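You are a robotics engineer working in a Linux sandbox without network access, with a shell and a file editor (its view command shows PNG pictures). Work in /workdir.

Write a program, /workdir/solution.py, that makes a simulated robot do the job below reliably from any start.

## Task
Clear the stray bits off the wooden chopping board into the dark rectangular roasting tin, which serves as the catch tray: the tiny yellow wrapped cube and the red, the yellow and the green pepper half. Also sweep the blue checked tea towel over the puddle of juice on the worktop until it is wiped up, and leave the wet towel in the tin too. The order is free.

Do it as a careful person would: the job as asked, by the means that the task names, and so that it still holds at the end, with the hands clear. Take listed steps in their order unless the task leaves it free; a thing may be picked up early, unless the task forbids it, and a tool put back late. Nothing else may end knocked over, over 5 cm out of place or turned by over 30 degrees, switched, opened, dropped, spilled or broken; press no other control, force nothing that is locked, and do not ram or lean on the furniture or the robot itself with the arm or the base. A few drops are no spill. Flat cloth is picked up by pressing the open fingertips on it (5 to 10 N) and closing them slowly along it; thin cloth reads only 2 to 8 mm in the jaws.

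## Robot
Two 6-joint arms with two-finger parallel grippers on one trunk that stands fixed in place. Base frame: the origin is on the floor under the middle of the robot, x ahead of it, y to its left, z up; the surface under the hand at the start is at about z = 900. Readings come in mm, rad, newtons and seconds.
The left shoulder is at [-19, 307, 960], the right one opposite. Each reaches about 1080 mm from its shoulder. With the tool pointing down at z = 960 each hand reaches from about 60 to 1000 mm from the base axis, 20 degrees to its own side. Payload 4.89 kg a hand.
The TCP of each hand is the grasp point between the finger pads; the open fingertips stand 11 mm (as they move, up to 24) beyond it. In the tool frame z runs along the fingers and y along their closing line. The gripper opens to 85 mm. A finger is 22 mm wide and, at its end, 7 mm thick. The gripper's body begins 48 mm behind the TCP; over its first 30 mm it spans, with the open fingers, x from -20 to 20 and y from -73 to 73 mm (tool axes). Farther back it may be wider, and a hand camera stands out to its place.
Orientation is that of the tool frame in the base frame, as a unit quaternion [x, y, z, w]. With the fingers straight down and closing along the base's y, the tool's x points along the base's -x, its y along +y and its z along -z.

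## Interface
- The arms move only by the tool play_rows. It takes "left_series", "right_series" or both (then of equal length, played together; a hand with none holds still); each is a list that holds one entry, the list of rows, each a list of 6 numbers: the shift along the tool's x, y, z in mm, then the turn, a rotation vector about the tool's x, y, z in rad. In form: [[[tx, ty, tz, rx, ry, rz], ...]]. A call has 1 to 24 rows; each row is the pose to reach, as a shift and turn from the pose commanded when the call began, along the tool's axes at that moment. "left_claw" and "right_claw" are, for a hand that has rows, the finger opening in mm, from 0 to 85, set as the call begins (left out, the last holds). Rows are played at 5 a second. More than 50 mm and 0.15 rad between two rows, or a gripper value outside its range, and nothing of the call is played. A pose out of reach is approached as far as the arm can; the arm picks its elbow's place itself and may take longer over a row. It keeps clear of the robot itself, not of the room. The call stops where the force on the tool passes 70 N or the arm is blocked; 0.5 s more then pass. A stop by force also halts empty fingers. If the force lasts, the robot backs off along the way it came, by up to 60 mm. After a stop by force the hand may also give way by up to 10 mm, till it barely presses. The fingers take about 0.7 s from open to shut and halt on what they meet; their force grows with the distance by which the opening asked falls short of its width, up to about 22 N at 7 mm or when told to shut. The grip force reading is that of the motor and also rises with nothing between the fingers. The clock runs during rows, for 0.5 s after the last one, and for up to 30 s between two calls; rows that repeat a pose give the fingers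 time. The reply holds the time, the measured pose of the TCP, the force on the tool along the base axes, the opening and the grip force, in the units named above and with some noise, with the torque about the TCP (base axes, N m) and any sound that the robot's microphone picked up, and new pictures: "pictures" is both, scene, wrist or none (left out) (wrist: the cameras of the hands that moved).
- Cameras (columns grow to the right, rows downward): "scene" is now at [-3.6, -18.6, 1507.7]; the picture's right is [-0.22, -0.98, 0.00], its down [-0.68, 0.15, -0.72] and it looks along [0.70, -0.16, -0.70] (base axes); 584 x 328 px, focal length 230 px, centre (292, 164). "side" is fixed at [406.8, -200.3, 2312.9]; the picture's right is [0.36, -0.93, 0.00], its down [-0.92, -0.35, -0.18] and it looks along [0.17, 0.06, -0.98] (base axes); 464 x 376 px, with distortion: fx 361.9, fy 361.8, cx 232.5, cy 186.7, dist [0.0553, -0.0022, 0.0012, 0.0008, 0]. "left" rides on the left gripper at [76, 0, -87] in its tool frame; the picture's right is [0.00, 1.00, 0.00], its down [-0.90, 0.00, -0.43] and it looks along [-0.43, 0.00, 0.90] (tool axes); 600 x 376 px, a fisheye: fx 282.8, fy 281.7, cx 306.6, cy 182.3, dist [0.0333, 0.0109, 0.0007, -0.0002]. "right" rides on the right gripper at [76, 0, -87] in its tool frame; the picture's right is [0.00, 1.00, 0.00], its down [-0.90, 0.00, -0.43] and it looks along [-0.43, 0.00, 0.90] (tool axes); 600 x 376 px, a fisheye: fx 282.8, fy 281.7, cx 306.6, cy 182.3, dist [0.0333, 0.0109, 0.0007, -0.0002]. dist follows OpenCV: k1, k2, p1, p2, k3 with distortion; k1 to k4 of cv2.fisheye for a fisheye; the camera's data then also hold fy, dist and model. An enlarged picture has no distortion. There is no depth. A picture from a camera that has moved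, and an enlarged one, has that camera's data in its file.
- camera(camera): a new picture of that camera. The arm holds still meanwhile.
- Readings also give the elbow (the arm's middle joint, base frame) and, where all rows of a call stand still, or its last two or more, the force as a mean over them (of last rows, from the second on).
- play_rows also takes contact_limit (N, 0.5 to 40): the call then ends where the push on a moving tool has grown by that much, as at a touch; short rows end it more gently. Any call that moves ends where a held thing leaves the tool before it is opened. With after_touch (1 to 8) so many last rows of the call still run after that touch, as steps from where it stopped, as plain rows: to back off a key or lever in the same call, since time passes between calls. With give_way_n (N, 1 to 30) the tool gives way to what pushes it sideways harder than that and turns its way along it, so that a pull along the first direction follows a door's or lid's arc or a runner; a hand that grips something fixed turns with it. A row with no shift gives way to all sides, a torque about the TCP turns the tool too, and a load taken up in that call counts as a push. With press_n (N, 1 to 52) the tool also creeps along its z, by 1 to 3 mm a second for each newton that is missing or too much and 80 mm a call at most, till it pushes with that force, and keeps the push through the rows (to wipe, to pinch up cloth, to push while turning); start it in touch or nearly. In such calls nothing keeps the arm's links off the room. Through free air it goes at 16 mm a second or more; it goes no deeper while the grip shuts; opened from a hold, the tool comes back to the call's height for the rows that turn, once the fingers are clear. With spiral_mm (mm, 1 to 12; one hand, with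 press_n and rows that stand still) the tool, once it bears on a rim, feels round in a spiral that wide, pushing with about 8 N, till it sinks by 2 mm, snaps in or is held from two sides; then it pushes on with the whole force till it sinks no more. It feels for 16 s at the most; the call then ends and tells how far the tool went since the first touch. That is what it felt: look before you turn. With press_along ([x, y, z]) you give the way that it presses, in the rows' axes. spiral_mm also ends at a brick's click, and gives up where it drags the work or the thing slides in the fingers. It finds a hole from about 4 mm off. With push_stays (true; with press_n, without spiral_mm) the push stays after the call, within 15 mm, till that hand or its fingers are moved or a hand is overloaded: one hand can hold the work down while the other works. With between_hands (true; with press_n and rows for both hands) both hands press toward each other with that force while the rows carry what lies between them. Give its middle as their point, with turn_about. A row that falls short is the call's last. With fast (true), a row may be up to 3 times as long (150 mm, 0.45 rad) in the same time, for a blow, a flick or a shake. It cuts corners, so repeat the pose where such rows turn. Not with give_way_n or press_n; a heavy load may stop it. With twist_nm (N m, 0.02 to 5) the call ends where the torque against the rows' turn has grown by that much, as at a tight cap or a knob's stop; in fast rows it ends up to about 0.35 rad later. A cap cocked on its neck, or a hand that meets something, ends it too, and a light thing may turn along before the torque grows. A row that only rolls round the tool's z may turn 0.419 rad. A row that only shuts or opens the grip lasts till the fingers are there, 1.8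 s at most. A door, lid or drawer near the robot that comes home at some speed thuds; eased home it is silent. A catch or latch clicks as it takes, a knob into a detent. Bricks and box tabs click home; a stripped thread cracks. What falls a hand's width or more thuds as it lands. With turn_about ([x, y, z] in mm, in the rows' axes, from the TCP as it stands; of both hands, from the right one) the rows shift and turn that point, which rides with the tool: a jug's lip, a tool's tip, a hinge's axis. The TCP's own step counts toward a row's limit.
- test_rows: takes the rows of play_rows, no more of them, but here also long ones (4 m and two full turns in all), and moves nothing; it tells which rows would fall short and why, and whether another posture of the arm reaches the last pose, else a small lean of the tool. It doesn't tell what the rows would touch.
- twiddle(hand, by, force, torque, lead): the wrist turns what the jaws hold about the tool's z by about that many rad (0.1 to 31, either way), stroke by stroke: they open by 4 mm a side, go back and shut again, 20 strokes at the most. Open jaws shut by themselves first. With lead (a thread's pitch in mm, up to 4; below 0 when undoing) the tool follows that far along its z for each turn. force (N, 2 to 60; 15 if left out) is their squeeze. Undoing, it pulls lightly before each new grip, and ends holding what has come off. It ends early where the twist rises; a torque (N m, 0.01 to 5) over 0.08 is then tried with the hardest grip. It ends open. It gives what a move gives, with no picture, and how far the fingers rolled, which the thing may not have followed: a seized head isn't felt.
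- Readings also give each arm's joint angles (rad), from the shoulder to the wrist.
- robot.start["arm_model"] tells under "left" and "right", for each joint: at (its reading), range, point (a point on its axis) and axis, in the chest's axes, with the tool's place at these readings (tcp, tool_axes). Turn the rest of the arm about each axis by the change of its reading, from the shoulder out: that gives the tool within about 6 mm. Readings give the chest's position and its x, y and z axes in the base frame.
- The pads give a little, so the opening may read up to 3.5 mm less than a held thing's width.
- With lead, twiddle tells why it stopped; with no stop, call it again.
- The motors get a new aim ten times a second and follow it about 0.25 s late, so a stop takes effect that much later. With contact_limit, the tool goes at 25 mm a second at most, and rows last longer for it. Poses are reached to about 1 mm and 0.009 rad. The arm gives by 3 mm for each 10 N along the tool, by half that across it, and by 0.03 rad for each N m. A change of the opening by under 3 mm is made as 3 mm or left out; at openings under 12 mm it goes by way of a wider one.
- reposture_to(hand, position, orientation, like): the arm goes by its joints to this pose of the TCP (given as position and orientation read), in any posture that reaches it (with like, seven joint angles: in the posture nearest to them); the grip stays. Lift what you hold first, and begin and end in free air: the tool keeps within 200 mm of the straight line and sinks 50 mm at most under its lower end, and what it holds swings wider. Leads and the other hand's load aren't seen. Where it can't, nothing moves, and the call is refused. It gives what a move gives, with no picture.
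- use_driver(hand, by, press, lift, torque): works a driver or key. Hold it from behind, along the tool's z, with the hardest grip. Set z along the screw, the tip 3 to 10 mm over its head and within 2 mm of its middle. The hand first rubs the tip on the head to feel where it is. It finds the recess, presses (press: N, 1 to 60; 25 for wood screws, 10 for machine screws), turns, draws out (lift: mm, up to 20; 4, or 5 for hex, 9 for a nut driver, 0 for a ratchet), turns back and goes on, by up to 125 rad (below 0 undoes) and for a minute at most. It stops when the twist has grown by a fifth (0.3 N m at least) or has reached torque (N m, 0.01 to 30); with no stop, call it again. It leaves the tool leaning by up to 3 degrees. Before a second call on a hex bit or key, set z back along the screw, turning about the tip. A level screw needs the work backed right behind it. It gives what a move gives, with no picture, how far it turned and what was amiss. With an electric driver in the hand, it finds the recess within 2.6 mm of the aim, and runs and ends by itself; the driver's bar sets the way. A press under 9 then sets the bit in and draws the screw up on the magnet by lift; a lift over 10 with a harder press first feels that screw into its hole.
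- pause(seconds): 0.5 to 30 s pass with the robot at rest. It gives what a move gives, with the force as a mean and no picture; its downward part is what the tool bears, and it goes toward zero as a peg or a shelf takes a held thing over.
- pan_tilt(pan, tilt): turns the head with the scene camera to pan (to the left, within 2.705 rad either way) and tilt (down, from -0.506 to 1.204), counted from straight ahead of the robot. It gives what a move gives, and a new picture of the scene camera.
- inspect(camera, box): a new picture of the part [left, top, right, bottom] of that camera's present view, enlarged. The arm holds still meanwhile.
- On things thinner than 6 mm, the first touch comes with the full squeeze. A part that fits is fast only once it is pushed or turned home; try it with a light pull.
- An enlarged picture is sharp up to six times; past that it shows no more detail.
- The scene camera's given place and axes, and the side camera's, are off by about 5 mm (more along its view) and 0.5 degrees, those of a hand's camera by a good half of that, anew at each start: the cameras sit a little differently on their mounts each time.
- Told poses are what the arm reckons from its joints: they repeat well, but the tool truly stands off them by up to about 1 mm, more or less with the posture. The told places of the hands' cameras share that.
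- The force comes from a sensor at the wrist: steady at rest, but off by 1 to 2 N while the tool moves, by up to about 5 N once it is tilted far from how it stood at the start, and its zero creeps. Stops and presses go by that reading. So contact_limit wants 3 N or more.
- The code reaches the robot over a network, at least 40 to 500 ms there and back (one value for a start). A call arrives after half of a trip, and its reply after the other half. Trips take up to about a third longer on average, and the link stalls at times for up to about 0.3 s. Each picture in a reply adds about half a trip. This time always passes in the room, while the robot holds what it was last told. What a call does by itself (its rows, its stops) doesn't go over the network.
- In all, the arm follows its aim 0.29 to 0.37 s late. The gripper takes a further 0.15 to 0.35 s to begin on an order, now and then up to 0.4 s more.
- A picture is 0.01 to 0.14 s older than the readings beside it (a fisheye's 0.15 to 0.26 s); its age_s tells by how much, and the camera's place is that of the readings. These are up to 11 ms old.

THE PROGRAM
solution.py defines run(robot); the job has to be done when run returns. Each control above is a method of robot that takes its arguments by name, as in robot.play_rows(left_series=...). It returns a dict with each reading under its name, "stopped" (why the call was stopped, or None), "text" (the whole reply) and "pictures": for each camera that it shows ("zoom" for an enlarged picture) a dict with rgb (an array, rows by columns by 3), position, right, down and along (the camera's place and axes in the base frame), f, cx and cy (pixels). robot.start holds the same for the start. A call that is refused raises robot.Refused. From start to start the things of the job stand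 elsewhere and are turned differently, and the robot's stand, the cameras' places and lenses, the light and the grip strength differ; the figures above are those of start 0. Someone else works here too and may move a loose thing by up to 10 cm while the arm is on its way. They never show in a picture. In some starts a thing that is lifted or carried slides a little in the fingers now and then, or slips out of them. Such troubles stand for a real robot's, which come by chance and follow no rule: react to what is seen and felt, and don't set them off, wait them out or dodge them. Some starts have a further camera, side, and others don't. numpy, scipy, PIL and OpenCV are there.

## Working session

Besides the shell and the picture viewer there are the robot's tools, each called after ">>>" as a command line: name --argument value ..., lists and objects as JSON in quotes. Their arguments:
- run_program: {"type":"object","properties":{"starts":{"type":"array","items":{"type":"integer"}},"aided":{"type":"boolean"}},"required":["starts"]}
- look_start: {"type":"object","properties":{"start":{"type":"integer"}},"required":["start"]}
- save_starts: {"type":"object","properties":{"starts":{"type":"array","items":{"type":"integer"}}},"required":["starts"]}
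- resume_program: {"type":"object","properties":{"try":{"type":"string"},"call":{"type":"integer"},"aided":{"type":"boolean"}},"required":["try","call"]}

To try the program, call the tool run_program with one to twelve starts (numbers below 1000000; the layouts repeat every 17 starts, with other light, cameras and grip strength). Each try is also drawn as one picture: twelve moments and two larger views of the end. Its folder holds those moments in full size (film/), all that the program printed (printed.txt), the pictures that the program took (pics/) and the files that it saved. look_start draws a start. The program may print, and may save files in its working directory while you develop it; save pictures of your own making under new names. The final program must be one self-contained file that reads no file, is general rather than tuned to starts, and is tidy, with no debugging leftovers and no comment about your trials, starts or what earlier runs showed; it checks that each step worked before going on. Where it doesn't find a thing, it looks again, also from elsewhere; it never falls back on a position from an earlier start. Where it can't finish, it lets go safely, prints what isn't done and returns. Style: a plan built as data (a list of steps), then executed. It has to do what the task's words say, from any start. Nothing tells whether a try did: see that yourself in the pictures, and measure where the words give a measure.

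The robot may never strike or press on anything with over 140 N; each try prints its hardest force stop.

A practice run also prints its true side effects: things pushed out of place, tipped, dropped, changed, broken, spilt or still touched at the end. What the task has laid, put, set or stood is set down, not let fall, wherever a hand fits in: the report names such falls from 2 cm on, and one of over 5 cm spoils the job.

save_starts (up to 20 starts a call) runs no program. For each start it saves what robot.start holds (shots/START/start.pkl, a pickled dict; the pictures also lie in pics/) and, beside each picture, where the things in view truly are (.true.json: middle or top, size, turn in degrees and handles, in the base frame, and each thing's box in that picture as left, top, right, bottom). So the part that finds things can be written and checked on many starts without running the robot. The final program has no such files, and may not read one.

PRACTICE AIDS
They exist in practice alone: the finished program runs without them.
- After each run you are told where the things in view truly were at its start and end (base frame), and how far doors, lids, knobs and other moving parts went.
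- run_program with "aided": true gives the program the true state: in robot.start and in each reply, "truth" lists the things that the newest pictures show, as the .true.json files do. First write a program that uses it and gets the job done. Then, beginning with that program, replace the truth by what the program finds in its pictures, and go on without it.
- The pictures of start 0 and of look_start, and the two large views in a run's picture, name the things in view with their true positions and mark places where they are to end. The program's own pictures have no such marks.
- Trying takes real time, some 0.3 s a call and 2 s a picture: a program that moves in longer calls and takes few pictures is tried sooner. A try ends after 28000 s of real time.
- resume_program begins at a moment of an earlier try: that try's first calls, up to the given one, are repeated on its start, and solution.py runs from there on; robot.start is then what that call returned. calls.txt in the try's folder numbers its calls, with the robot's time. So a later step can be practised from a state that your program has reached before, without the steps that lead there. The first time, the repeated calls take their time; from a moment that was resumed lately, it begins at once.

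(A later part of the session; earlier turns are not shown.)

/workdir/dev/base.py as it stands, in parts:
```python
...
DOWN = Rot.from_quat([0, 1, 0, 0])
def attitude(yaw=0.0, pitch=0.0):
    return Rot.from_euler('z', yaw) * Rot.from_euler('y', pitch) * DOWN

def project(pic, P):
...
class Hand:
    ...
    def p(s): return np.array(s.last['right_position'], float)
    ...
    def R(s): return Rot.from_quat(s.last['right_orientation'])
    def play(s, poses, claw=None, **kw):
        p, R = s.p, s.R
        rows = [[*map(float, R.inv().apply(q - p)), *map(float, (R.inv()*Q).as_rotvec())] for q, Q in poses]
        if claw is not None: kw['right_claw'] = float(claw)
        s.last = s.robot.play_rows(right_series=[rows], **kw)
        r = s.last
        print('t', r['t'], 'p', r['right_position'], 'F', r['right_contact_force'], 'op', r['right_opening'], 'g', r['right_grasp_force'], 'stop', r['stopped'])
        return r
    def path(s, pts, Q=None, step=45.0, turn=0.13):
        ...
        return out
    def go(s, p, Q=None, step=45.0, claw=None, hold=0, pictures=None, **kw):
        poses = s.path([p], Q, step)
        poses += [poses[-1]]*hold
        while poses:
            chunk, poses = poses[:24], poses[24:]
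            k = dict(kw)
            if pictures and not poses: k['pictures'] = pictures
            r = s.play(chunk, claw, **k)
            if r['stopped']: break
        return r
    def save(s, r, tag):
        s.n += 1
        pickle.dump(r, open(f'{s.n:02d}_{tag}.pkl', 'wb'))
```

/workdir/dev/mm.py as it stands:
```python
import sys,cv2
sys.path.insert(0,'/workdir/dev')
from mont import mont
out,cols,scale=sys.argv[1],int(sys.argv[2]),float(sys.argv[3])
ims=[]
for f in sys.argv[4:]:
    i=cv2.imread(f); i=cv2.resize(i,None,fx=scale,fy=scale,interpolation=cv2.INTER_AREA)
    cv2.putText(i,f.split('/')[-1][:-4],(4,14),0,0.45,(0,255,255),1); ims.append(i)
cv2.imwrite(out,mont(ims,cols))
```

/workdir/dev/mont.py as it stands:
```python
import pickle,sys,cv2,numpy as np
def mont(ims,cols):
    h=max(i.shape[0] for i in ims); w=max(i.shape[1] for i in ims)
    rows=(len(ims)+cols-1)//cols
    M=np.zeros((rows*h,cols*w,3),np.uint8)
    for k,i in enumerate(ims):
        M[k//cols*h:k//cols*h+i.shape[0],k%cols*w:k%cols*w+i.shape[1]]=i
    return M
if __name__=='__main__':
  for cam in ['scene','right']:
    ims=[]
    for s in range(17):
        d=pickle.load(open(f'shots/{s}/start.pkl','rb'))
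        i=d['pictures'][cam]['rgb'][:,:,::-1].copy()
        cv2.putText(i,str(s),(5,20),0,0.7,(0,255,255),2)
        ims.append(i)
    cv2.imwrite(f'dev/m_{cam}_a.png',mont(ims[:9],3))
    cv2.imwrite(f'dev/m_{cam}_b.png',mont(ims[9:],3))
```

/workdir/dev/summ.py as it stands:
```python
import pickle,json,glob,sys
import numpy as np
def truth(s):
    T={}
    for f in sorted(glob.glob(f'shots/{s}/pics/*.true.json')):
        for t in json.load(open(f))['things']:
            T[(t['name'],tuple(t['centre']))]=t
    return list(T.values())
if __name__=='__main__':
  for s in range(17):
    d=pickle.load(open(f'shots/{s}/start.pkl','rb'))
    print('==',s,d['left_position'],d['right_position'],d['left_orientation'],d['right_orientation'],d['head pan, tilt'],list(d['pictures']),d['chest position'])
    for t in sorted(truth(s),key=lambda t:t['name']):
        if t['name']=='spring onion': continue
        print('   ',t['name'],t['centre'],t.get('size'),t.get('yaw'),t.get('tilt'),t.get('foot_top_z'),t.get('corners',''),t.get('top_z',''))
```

View /workdir/runs/003_start0/film.png

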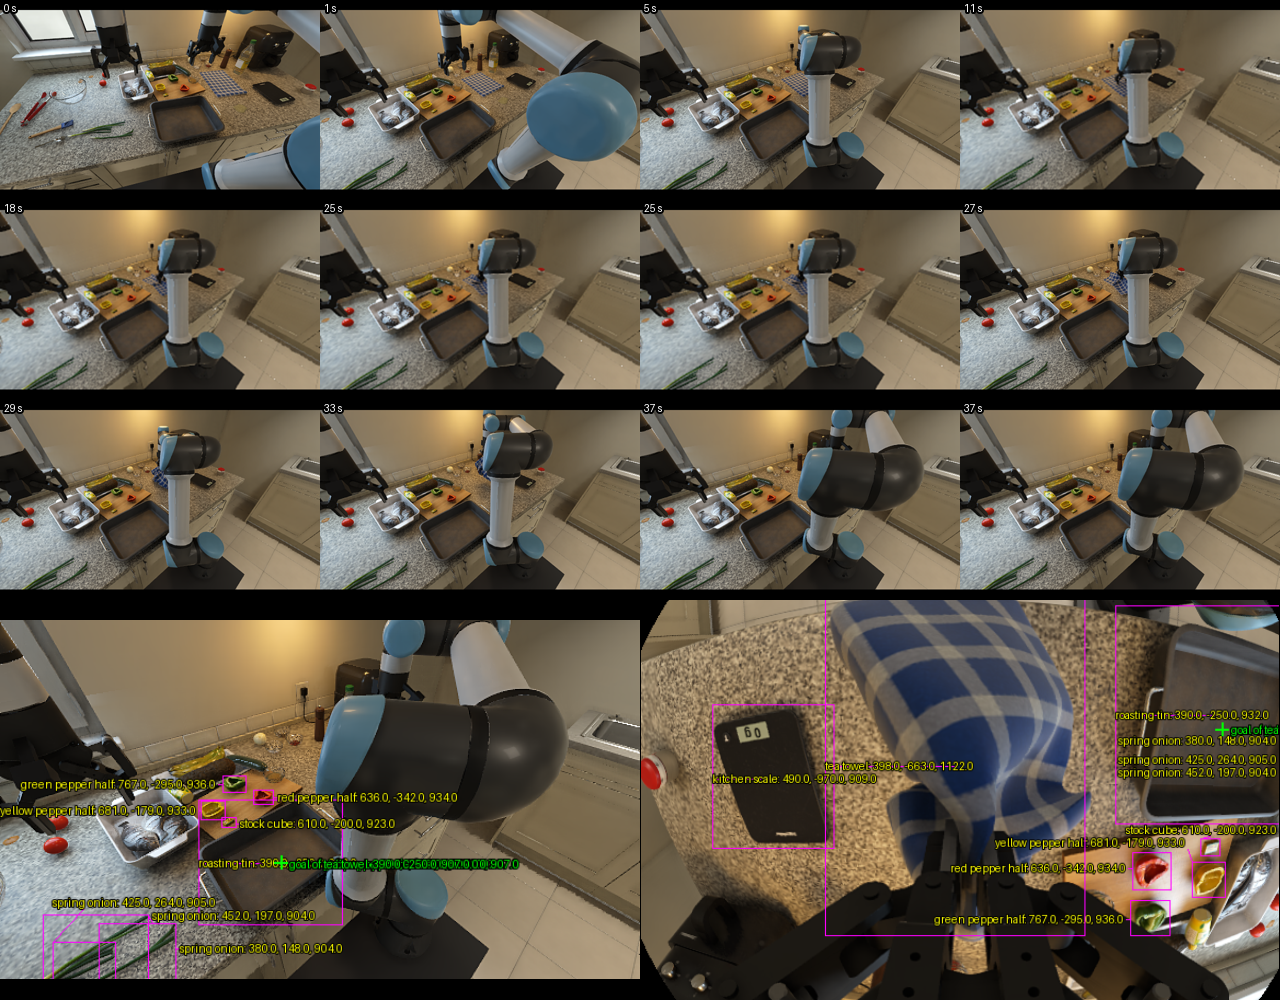

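```bash
cd /workdir; grep "^t " runs/003_start0/printed.txt; ls runs/003_start0/pics/*.png
```

```text
t 4.9 p [689.2, -682.7, 1049.7] F [0.9, 0.6, 0.5] op 85.3 g 0.0 stop None
t 6.6 p [690.3, -681.6, 941.1] F [0.8, -0.1, 0.7] op 85.3 g 0.0 stop None
t 9.0 p [690.7, -682.1, 913.6] F [-0.1, 0.6, 2.7] op 85.3 g 0.4 stop stopped in row 8 (right hand): the force on the tool changed by as much as was asked; the commanded pose now lies on the row's line, as far along as the tool got
t 10.9 p [691.0, -681.9, 913.0] F [-0.9, 0.5, 8.8] op 85.6 g 0.4 stop None
t 13.3 p [691.0, -682.4, 917.7] F [-0.5, -0.3, 13.2] op 72.1 g 4.1 stop None
t 15.7 p [691.2, -682.4, 922.0] F [0.9, 0.3, 12.0] op 55.9 g 4.0 stop None
t 18.0 p [690.8, -682.2, 924.7] F [1.4, 0.0, 9.6] op 39.7 g 0.8 stop None
t 20.4 p [690.9, -682.8, 926.1] F [0.6, 0.7, 8.4] op 24.8 g 0.1 stop None
t 22.9 p [690.9, -682.5, 926.8] F [-0.2, -1.2, 7.8] op 12.4 g 1.2 stop None
t 24.6 p [690.8, -683.6, 926.8] F [1.1, -2.0, 8.3] op 7.3 g 9.8 stop None
t 26.8 p [690.8, -682.1, 963.1] F [-0.2, -0.5, -0.8] op 6.5 g 8.1 stop None
t 29.5 p [691.0, -682.4, 1043.9] F [1.3, 0.5, -1.6] op 6.5 g 8.3 stop None
t 32.6 p [640.2, -682.9, 1142.6] F [0.1, 0.0, -1.2] op 6.5 g 7.9 stop None
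t 36.7 p [399.8, -659.2, 1198.9] F [0.6, 1.1, -0.1] op 6.5 g 8.5 stop None
runs/003_start0/pics/000_left.png
runs/003_start0/pics/000_right.png
runs/003_start0/pics/000_scene.png
runs/003_start0/pics/000_side.png
runs/003_start0/pics/001_scene.png
runs/003_start0/pics/002_right.png
runs/003_start0/pics/002_scene.png
runs/003_start0/pics/005_right.png
runs/003_start0/pics/015_right.png
runs/003_start0/pics/015_scene.png
runs/003_start0/pics/016_right.png
runs/003_start0/pics/016_scene.png
runs/003_start0/pics/017_right.png
runs/003_start0/pics/017_scene.png
runs/003_start0/pics/018_right.png
runs/003_start0/pics/018_scene.png
runs/003_start0/pics/019_side.png
```

```bash
cd /workdir; cat > dev/ortho.py <<'E'
import sys; sys.path.insert(0,'/workdir/dev')
from base import *
def ortho(pic,x0,x1,y0,y1,z,res):
    xs=np.arange(x1,x0,-res); ys=np.arange(y1,y0,-res)
    X,Y=np.meshgrid(xs,ys,indexing='ij')
    u,v=project(pic,np.dstack([X,Y,np.full_like(X,z)]))
    return cv2.remap(pic['rgb'],u.astype(np.float32),v.astype(np.float32),cv2.INTER_LINEAR)
if __name__=='__main__':
    from mont import mont
    ims=[]
    for s in range(17):
        d=pickle.load(open(f'shots/{s}/start.pkl','rb'))
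        o=ortho(d['pictures']['right'],200,600,-950,-450,900,1.5)[:,:,::-1].copy()
        for x in range(200,601,100): cv2.putText(o,str(x),(0,int((600-x)/1.5)),0,0.35,(0,255,255),1)
        for y in range(-900,-450,100): cv2.putText(o,'|'+str(y),(int((-450-y)/1.5),262),0,0.35,(0,255,255),1)
        cv2.putText(o,str(s),(300,20),0,0.6,(0,0,255),2)
        ims.append(o)
    cv2.imwrite('dev/v.png',mont(ims,5))
E
python3 dev/ortho.py
```

```text
(no output)
```

View /workdir/dev/v.png

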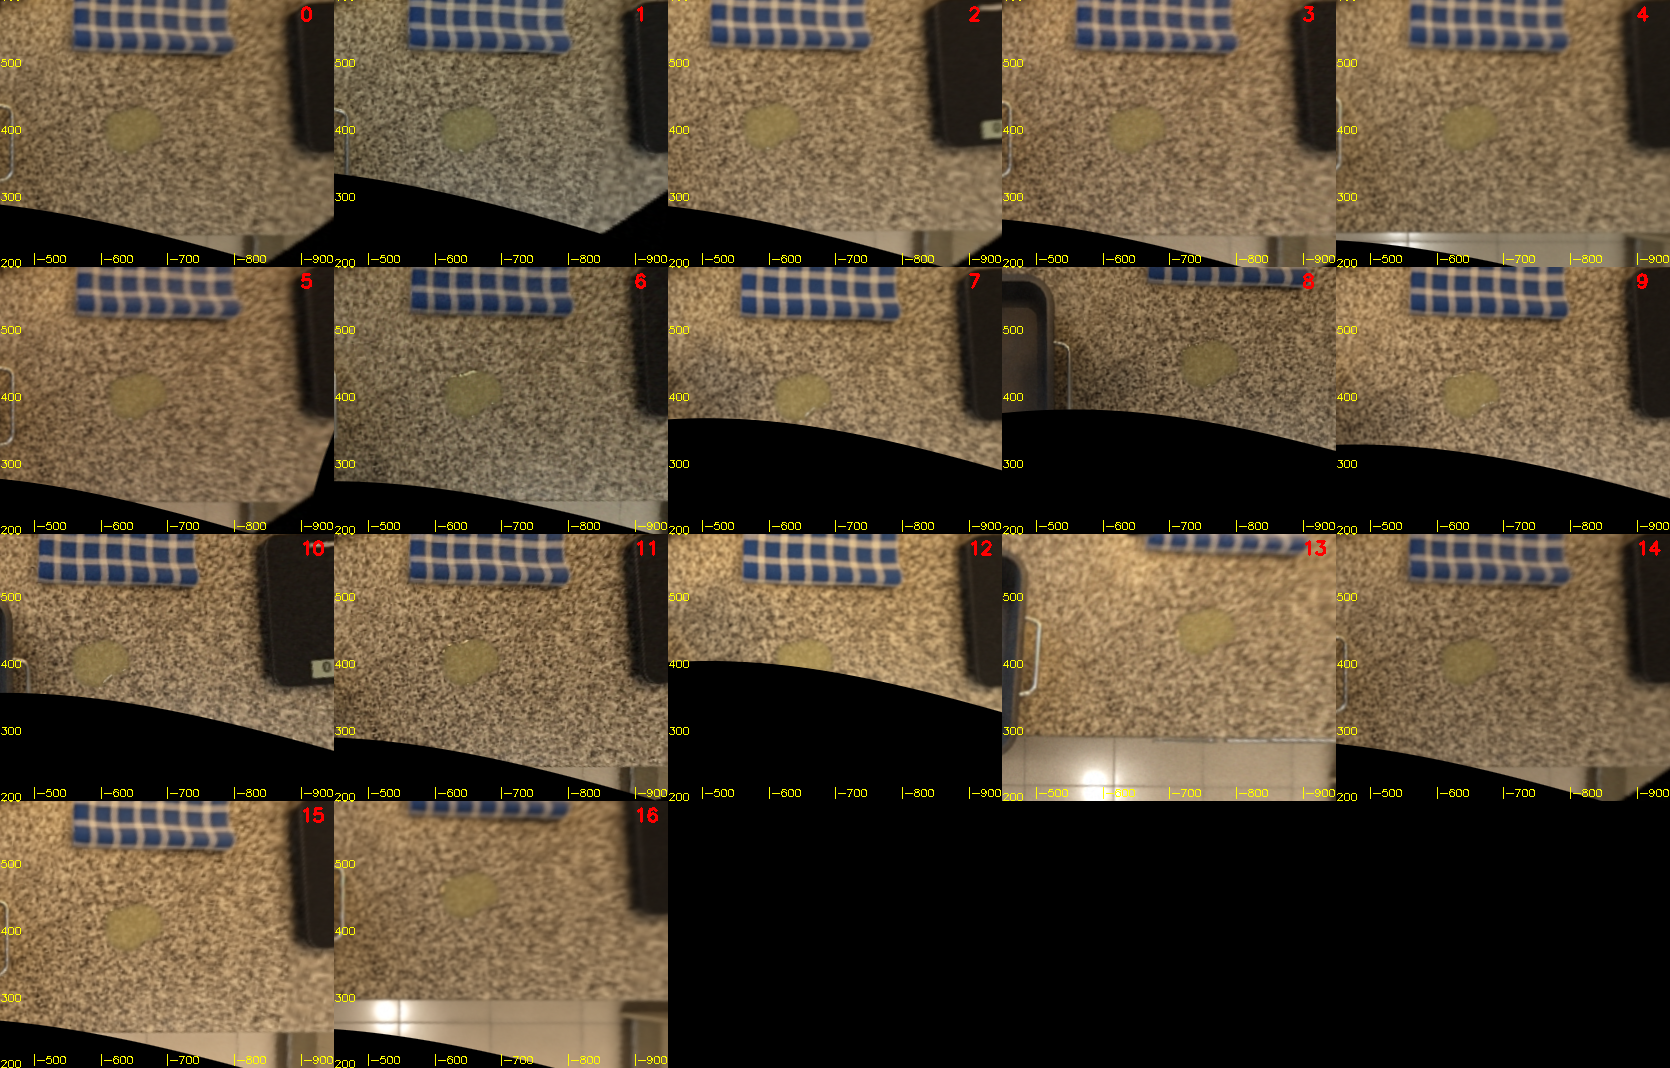

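```bash
cd /workdir; cat > dev/e3.py <<'E'
def tw(r):
    for t in r.get('truth', []):
        if t['name'] == 'tea towel': print('   TOWEL', {k: v for k, v in t.items() if k != 'name'})
def run(robot):
    h = Hand(robot)
    Q = attitude(0)
    z = h.p[2]
    robot.pan_tilt(pan=-0.6, tilt=0.8)
    r = h.play(h.path([[500, -650, z]], Q, step=20), press_n=6, pictures='wrist'); tw(r)
    r = h.play(h.path([[350, -650, h.p[2]]], Q, step=15), press_n=6, pictures='wrist'); tw(r)
    robot.camera(camera='side')
    r = h.play(h.path([[650, -660, h.p[2]]], Q, step=20), press_n=6, pictures='wrist'); tw(r)
    robot.camera(camera='side')
    r = h.go([600, -660, 1150], Q, step=20, hold=2, pictures='both'); tw(r)
    Q = attitude(np.pi/2)
    r = h.go([390, -250, 1180], Q, step=25, hold=2, pictures='both'); tw(r)
    r = h.go([390, -250, 1050], Q, step=15, hold=1, pictures='both'); tw(r)
    r = h.go([390, -250, 935], Q, step=8, contact_limit=4, pictures='both'); tw(r)
    r = h.go(h.p, Q, claw=60, hold=4, pictures='both'); tw(r)
    r = h.go([390, -250, 1200], Q, step=15, hold=1, pictures='both'); tw(r)
    r = h.go([440, -600, 1150], attitude(0), step=35, hold=1, pictures='both'); tw(r)
E
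cat dev/base.py dev/e3.py > solution.py; cat runs/003_start0/calls.txt
```

```text
1 1.5 s pan_tilt
2 4.9 s play_rows
3 6.6 s play_rows
4 9.0 s play_rows
5 10.9 s play_rows
6 13.3 s play_rows
7 15.7 s play_rows
8 18.0 s play_rows
9 20.4 s play_rows
10 22.9 s play_rows
11 24.6 s play_rows
12 26.8 s play_rows
13 29.5 s play_rows
14 32.6 s play_rows
15 36.7 s play_rows
16 37.2 s camera
```

>>> resume_program --try "003_start0" --call 11 --aided true

```text
start 0: the program ran to its end; ended at 66 s after 13 calls; force stops 0; side effects: none; picture: runs/004_start0/film.png
truly, at the start (base frame, mm): green pepper half middle [767.0, -295.0, 936.0], turned -148.0 degrees; roasting tin middle [390.0, -250.0, 932.0], turned -90.0 degrees; red pepper half middle [636.0, -342.0, 934.0], turned -148.0 degrees; yellow pepper half middle [681.0, -179.0, 933.0], turned -90.0 degrees; stock cube middle [610.0, -200.0, 923.0], turned -80.0 degrees; tea towel middle [690.0, -682.0, 903.0], its own corners [[853.0, -802.0, 901.0], [851.0, -797.0, 903.0], [844.0, -798.0, 904.0], [840.0, -797.0, 906.0]], 26% lying open; spring onion middle [380.0, 148.0, 904.0], turned -90.0 degrees; chopping board middle [698.0, -300.0, 909.0], turned -78.0 degrees; spring onion middle [452.0, 197.0, 904.0], turned -90.0 degrees; oil bowl middle [717.0, -444.0, 937.0], turned -90.0 degrees; spring onion middle [425.0, 264.0, 905.0], turned -90.0 degrees
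truly, at the end (base frame, mm): green pepper half middle [767.0, -295.0, 936.0], turned -148.0 degrees; roasting tin middle [392.0, -251.0, 932.0], turned -89.0 degrees; red pepper half middle [636.0, -342.0, 934.0], turned -148.0 degrees; yellow pepper half middle [681.0, -179.0, 933.0], turned -90.0 degrees; stock cube middle [610.0, -200.0, 923.0], turned -80.0 degrees; tea towel middle [378.0, -243.0, 924.0], its own corners [[407.0, -94.0, 905.0], [407.0, -97.0, 907.0], [427.0, -98.0, 905.0], [433.0, -104.0, 905.0]], 13% lying open; oil bowl middle [717.0, -444.0, 937.0], turned -90.0 degrees; spring onion middle [380.0, 148.0, 904.0], turned -90.0 degrees; spring onion middle [452.0, 197.0, 904.0], turned -90.0 degrees; spring onion middle [425.0, 264.0, 905.0], turned -90.0 degrees; kitchen scale middle [490.0, -970.0, 909.0], turned -86.0 degrees
truly, parts that move: top pan unit pan drawer slides from 0 (shut) to 475 (open) mm: 0 at the start, 0 to 0 on the way, 0 at the end; kitchen scale tare button slides from 0 (shut) to 2 (open) mm: -0 at the start, -0 to -0 on the way, -0 at the end
.0, -653.0, 999.0], [697.0, -665.0, 1001.0], [694.0, -668.0, 1007.0]], 'lies_open': 0.09}
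t 46.0 p [390.6, -250.4, 1180.3] F [0.8, 0.2, -0.6] op 5.9 g 7.2 stop None
   TOWEL {'centre': [380.0, -247.0, 1102.0], 'corners': [[433.0, -194.0, 1081.0], [305.0, -162.0, 1097.0], [287.0, -301.0, 1035.0], [459.0, -310.0, 1044.0]], 'top_z': 1190.0, 'own_corners': [[374.0, -144.0, 1022.0], [375.0, -148.0, 1032.0], [391.0, -154.0, 1035.0], [396.0, -157.0, 1041.0]], 'lies_open': 0.09}
t 49.2 p [389.7, -249.2, 1050.1] F [0.2, 0.1, -0.4] op 5.9 g 7.2 stop None
   TOWEL {'centre': [379.0, -245.0, 972.0], 'corners': [[464.0, -313.0, 918.0], [377.0, -130.0, 905.0], [303.0, -161.0, 968.0], [357.0, -355.0, 938.0]], 'top_z': 1060.0, 'own_corners': [[377.0, -130.0, 905.0], [377.0, -136.0, 911.0], [393.0, -144.0, 911.0], [397.0, -149.0, 916.0]], 'lies_open': 0.09}
t 54.7 p [389.7, -249.4, 948.4] F [0.6, 0.7, 1.0] op 5.9 g 7.2 stop stopped in row 15 (right hand): the force on the tool changed by as much as was asked; the commanded pose now lies on the row's line, as far along as the tool got
   TOWEL {'centre': [380.0, -244.0, 923.0], 'corners': [[476.0, -330.0, 906.0], [425.0, -102.0, 905.0], [301.0, -163.0, 921.0], [316.0, -335.0, 905.0]], 'top_z': 973.0, 'own_corners': [[405.0, -97.0, 905.0], [405.0, -100.0, 907.0], [425.0, -102.0, 905.0], [432.0, -109.0, 905.0]], 'lies_open': 0.13}
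t 56.9 p [389.6, -249.4, 948.1] F [0.7, 0.8, 0.3] op 60.5 g 0.0 stop None
   TOWEL {'centre': [379.0, -244.0, 924.0], 'corners': [[476.0, -331.0, 905.0], [427.0, -98.0, 905.0], [299.0, -154.0, 918.0], [289.0, -317.0, 905.0]], 'top_z': 973.0, 'own_corners': [[407.0, -94.0, 905.0], [407.0, -97.0, 907.0], [427.0, -98.0, 905.0], [433.0, -104.0, 905.0]], 'lies_open': 0.13}
t 61.6 p [390.0, -250.3, 1200.4] F [0.2, 0.8, 0.3] op 60.5 g 0.0 stop None
   TOWEL {'centre': [378.0, -243.0, 924.0], 'corners': [[476.0, -331.0, 905.0], [427.0, -98.0, 905.0], [298.0, -153.0, 918.0], [302.0, -326.0, 906.0]], 'top_z': 975.0, 'own_corners': [[407.0, -94.0, 905.0], [407.0, -97.0, 907.0], [427.0, -98.0, 905.0], [433.0, -104.0, 905.0]], 'lies_open': 0.13}
t 65.5 p [441.3, -600.5, 1149.6] F [0.3, 0.8, -0.4] op 60.5 g 0.0 stop None
   TOWEL {'centre': [378.0, -243.0, 924.0], 'corners': [[476.0, -331.0, 905.0], [427.0, -98.0, 905.0], [298.0, -153.0, 918.0], [302.0, -326.0, 906.0]], 'top_z': 975.0, 'own_corners': [[407.0, -94.0, 905.0], [407.0, -97.0, 907.0], [427.0, -98.0, 905.0], [433.0, -104.0, 905.0]], 'lies_open': 0.13}
```

```bash
cd /workdir; cut -c1-250 runs/004_start0/printed.txt | head -8; cd runs/004_start0/pics; ls *.png | tr '\n' ' '; python3 /workdir/dev/mm.py /workdir/dev/v.png 4 0.75 $(ls *_right.png *_side.png | grep -v "^00[0-9]")  $(ls *_scene.png | tail -2)
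```

```text
t 29.0 p [500.3, -648.9, 927.8] F [3.3, -0.1, 4.7] op 6.5 g 8.4 stop None
   TOWEL {'centre': [507.0, -641.0, 907.0], 'corners': [[669.0, -549.0, 901.0], [372.0, -518.0, 902.0], [361.0, -742.0, 901.0], [652.0, -743.0, 901.0]], 'top_z': 939.0, 'own_corners': [[652.0, -743.0, 901.0], [650.0, -738.0, 903.0], [643.0, -738.0, 9
t 32.2 p [350.2, -649.8, 927.8] F [2.7, 0.0, 4.1] op 6.5 g 8.1 stop None
   TOWEL {'centre': [366.0, -640.0, 910.0], 'corners': [[506.0, -738.0, 901.0], [514.0, -543.0, 901.0], [247.0, -521.0, 901.0], [264.0, -743.0, 901.0]], 'top_z': 953.0, 'own_corners': [[506.0, -738.0, 901.0], [503.0, -734.0, 903.0], [496.0, -735.0, 9
t 36.6 p [648.7, -659.0, 927.0] F [-2.6, 0.8, 7.0] op 6.5 g 8.5 stop None
   TOWEL {'centre': [646.0, -649.0, 908.0], 'corners': [[795.0, -536.0, 901.0], [510.0, -533.0, 921.0], [500.0, -748.0, 901.0], [789.0, -764.0, 901.0]], 'top_z': 943.0, 'own_corners': [[789.0, -764.0, 901.0], [787.0, -758.0, 903.0], [779.0, -759.0, 9
t 40.7 p [599.5, -660.0, 1147.0] F [0.6, 0.6, -0.5] op 6.5 g 8.0 stop None
   TOWEL {'centre': [602.0, -651.0, 1070.0], 'corners': [[704.0, -583.0, 1066.0], [530.0, -558.0, 1007.0], [485.0, -666.0, 1041.0], [653.0, -702.0, 1047.0]], 'top_z': 1157.0, 'own_corners': [[708.0, -653.0, 989.0], [704.0, -653.0, 999.0], [697.0, -66
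016_scene.png 017_right.png 018_right.png 020_side.png 021_right.png 022_side.png 023_right.png 023_scene.png 024_right.png 024_scene.png 025_right.png 025_scene.png 026_right.png 026_scene.png 027_right.png 027_scene.png 028_right.png 028_scene.png 029_right.png 029_scene.png 
```

View /workdir/dev/v.png

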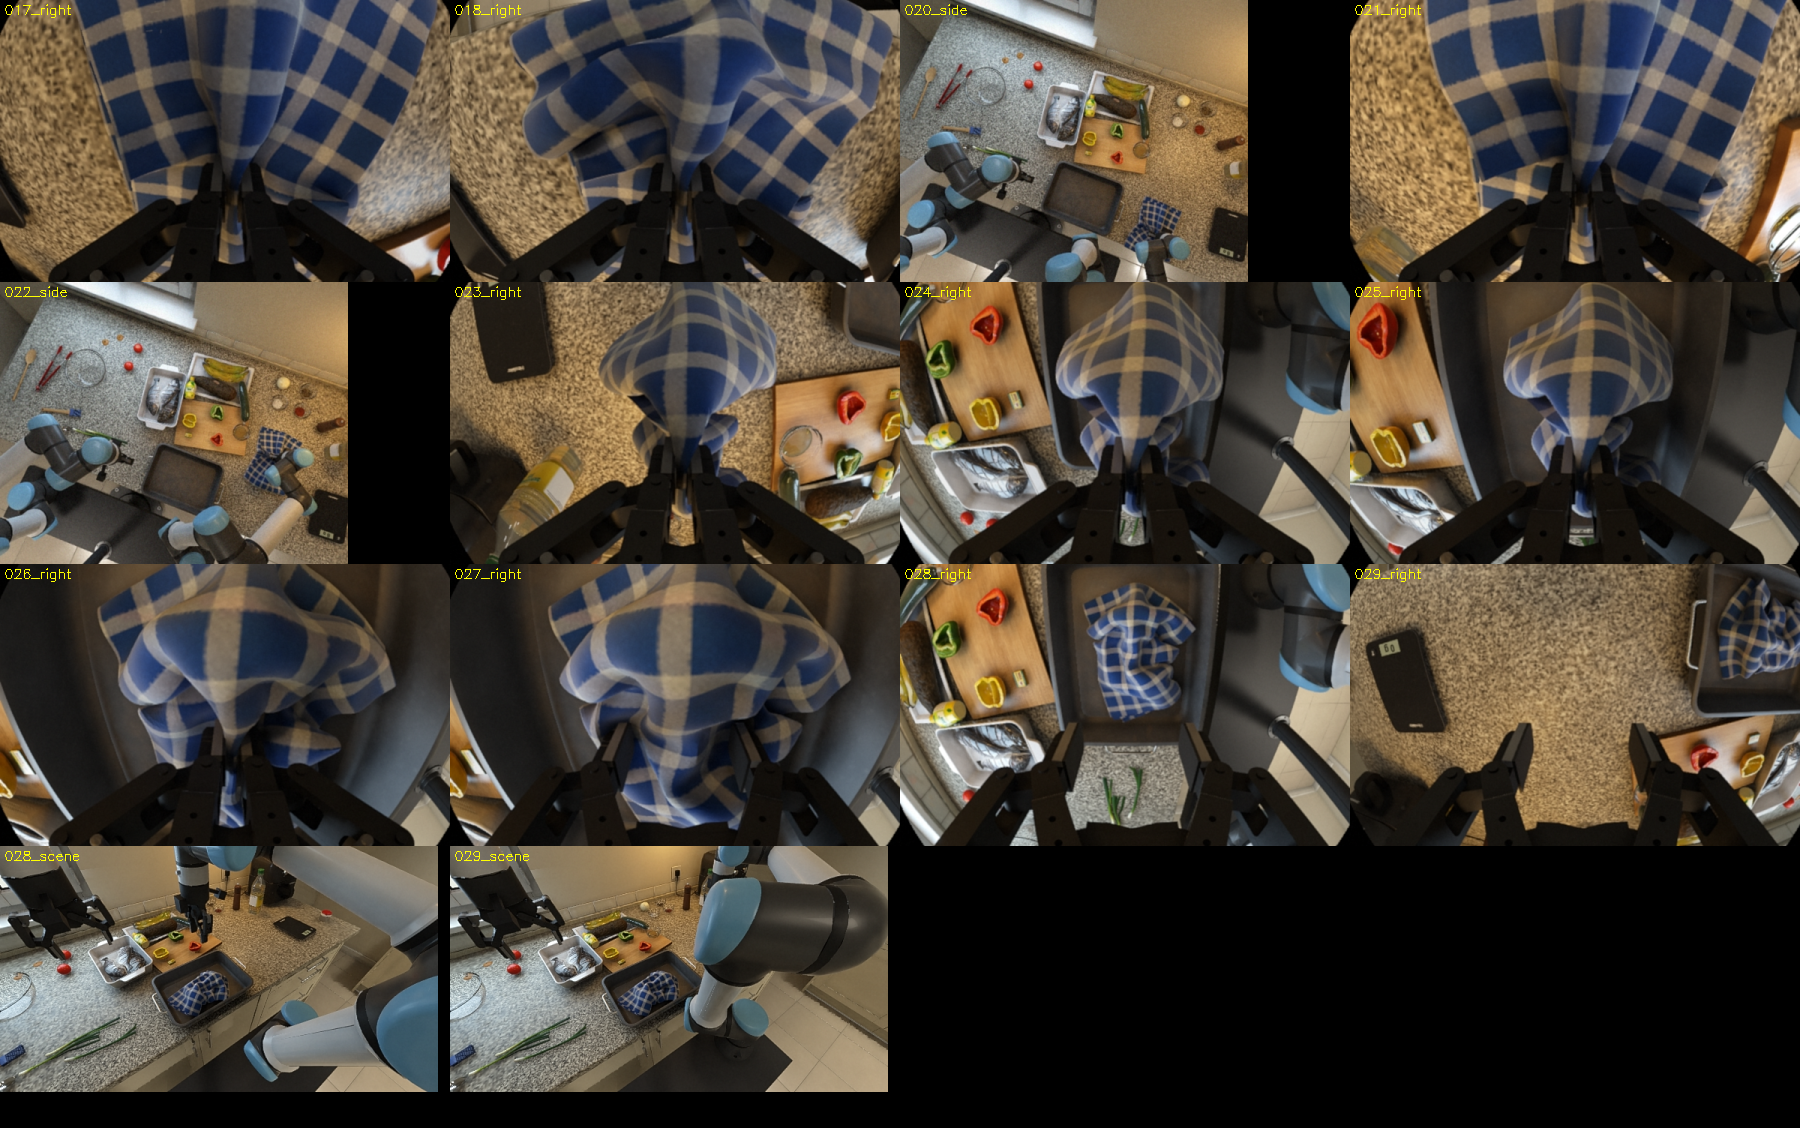

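```bash
cd /workdir
cat > dev/e4.py <<'E'
def run(robot):
    h = Hand(robot)
    T = {t['name']: t for t in robot.start['truth']}
    pic = robot.start['pictures']['right']
    R0, p0 = h.R, h.p
    mount = {k: R0.inv().apply(pic[k] - (p0 if k == 'position' else 0)) for k in ('position', 'right', 'down', 'along')}
    def zoom(c, rad, tag):
        cam = dict(pic, **{k: h.R.apply(v) + (h.p if k == 'position' else 0) for k, v in mount.items()})
        P = np.array(c) + rad*np.array([[1, 0, 0], [-1, 0, 0], [0, 1, 0], [0, -1, 0]])
        u, v = project(cam, P)
        box = [int(max(0, u.min())), int(max(0, v.min())), int(min(599, u.max())), int(min(375, v.max()))]
        r = robot.inspect(camera='right', box=box)
        r['pose'] = (h.p, h.R.as_quat())
        h.save(r, tag)
        for t in r['truth']: T[t['name']] = t
    lp = np.array(robot.start['left_position']); d = DOWN.inv().apply(np.array([380, 300, 1280]) - lp)
    robot.play_rows(left_series=[[[*map(float, d*k/8), 0, 0, 0] for k in range(1, 9)]])
    r = h.go([400, -480, 1330], attitude(0), hold=1, pictures='wrist'); h.save(r, 'survey')
    for t in r['truth']: T[t['name']] = t
    r = robot.pan_tilt(pan=-0.55, tilt=0.85); h.save(r, 'head')
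    tw = np.array(T['tea towel']['centre']); pud = tw + [-290, 33, -3]
    h.go(pud + [20, 0, 300], attitude(0), hold=1); zoom(pud, 170, 'puddle')
    b = tw + [8, 382, 15]
    h.go(b + [-10, 0, 330], attitude(0), hold=1); zoom(b, 220, 'board')
    for n, yaw in (('green pepper half', 0.0), ('yellow pepper half', 0.8), ('red pepper half', -0.8), ('stock cube', 0)):
        c = np.array(T[n]['centre'])
        h.go([c[0], c[1], 1050], attitude(yaw), hold=1); zoom(c, 110, n.split()[0])
    c = np.array(T['roasting tin']['centre'])
    r = h.go([c[0], c[1], 1020], attitude(0), hold=1, pictures='both'); h.save(r, 'tinlow')
    pickle.dump(T, open('truth.pkl', 'wb'))
E
cat dev/base.py dev/e4.py > solution.py
```

```text
(no output)
```

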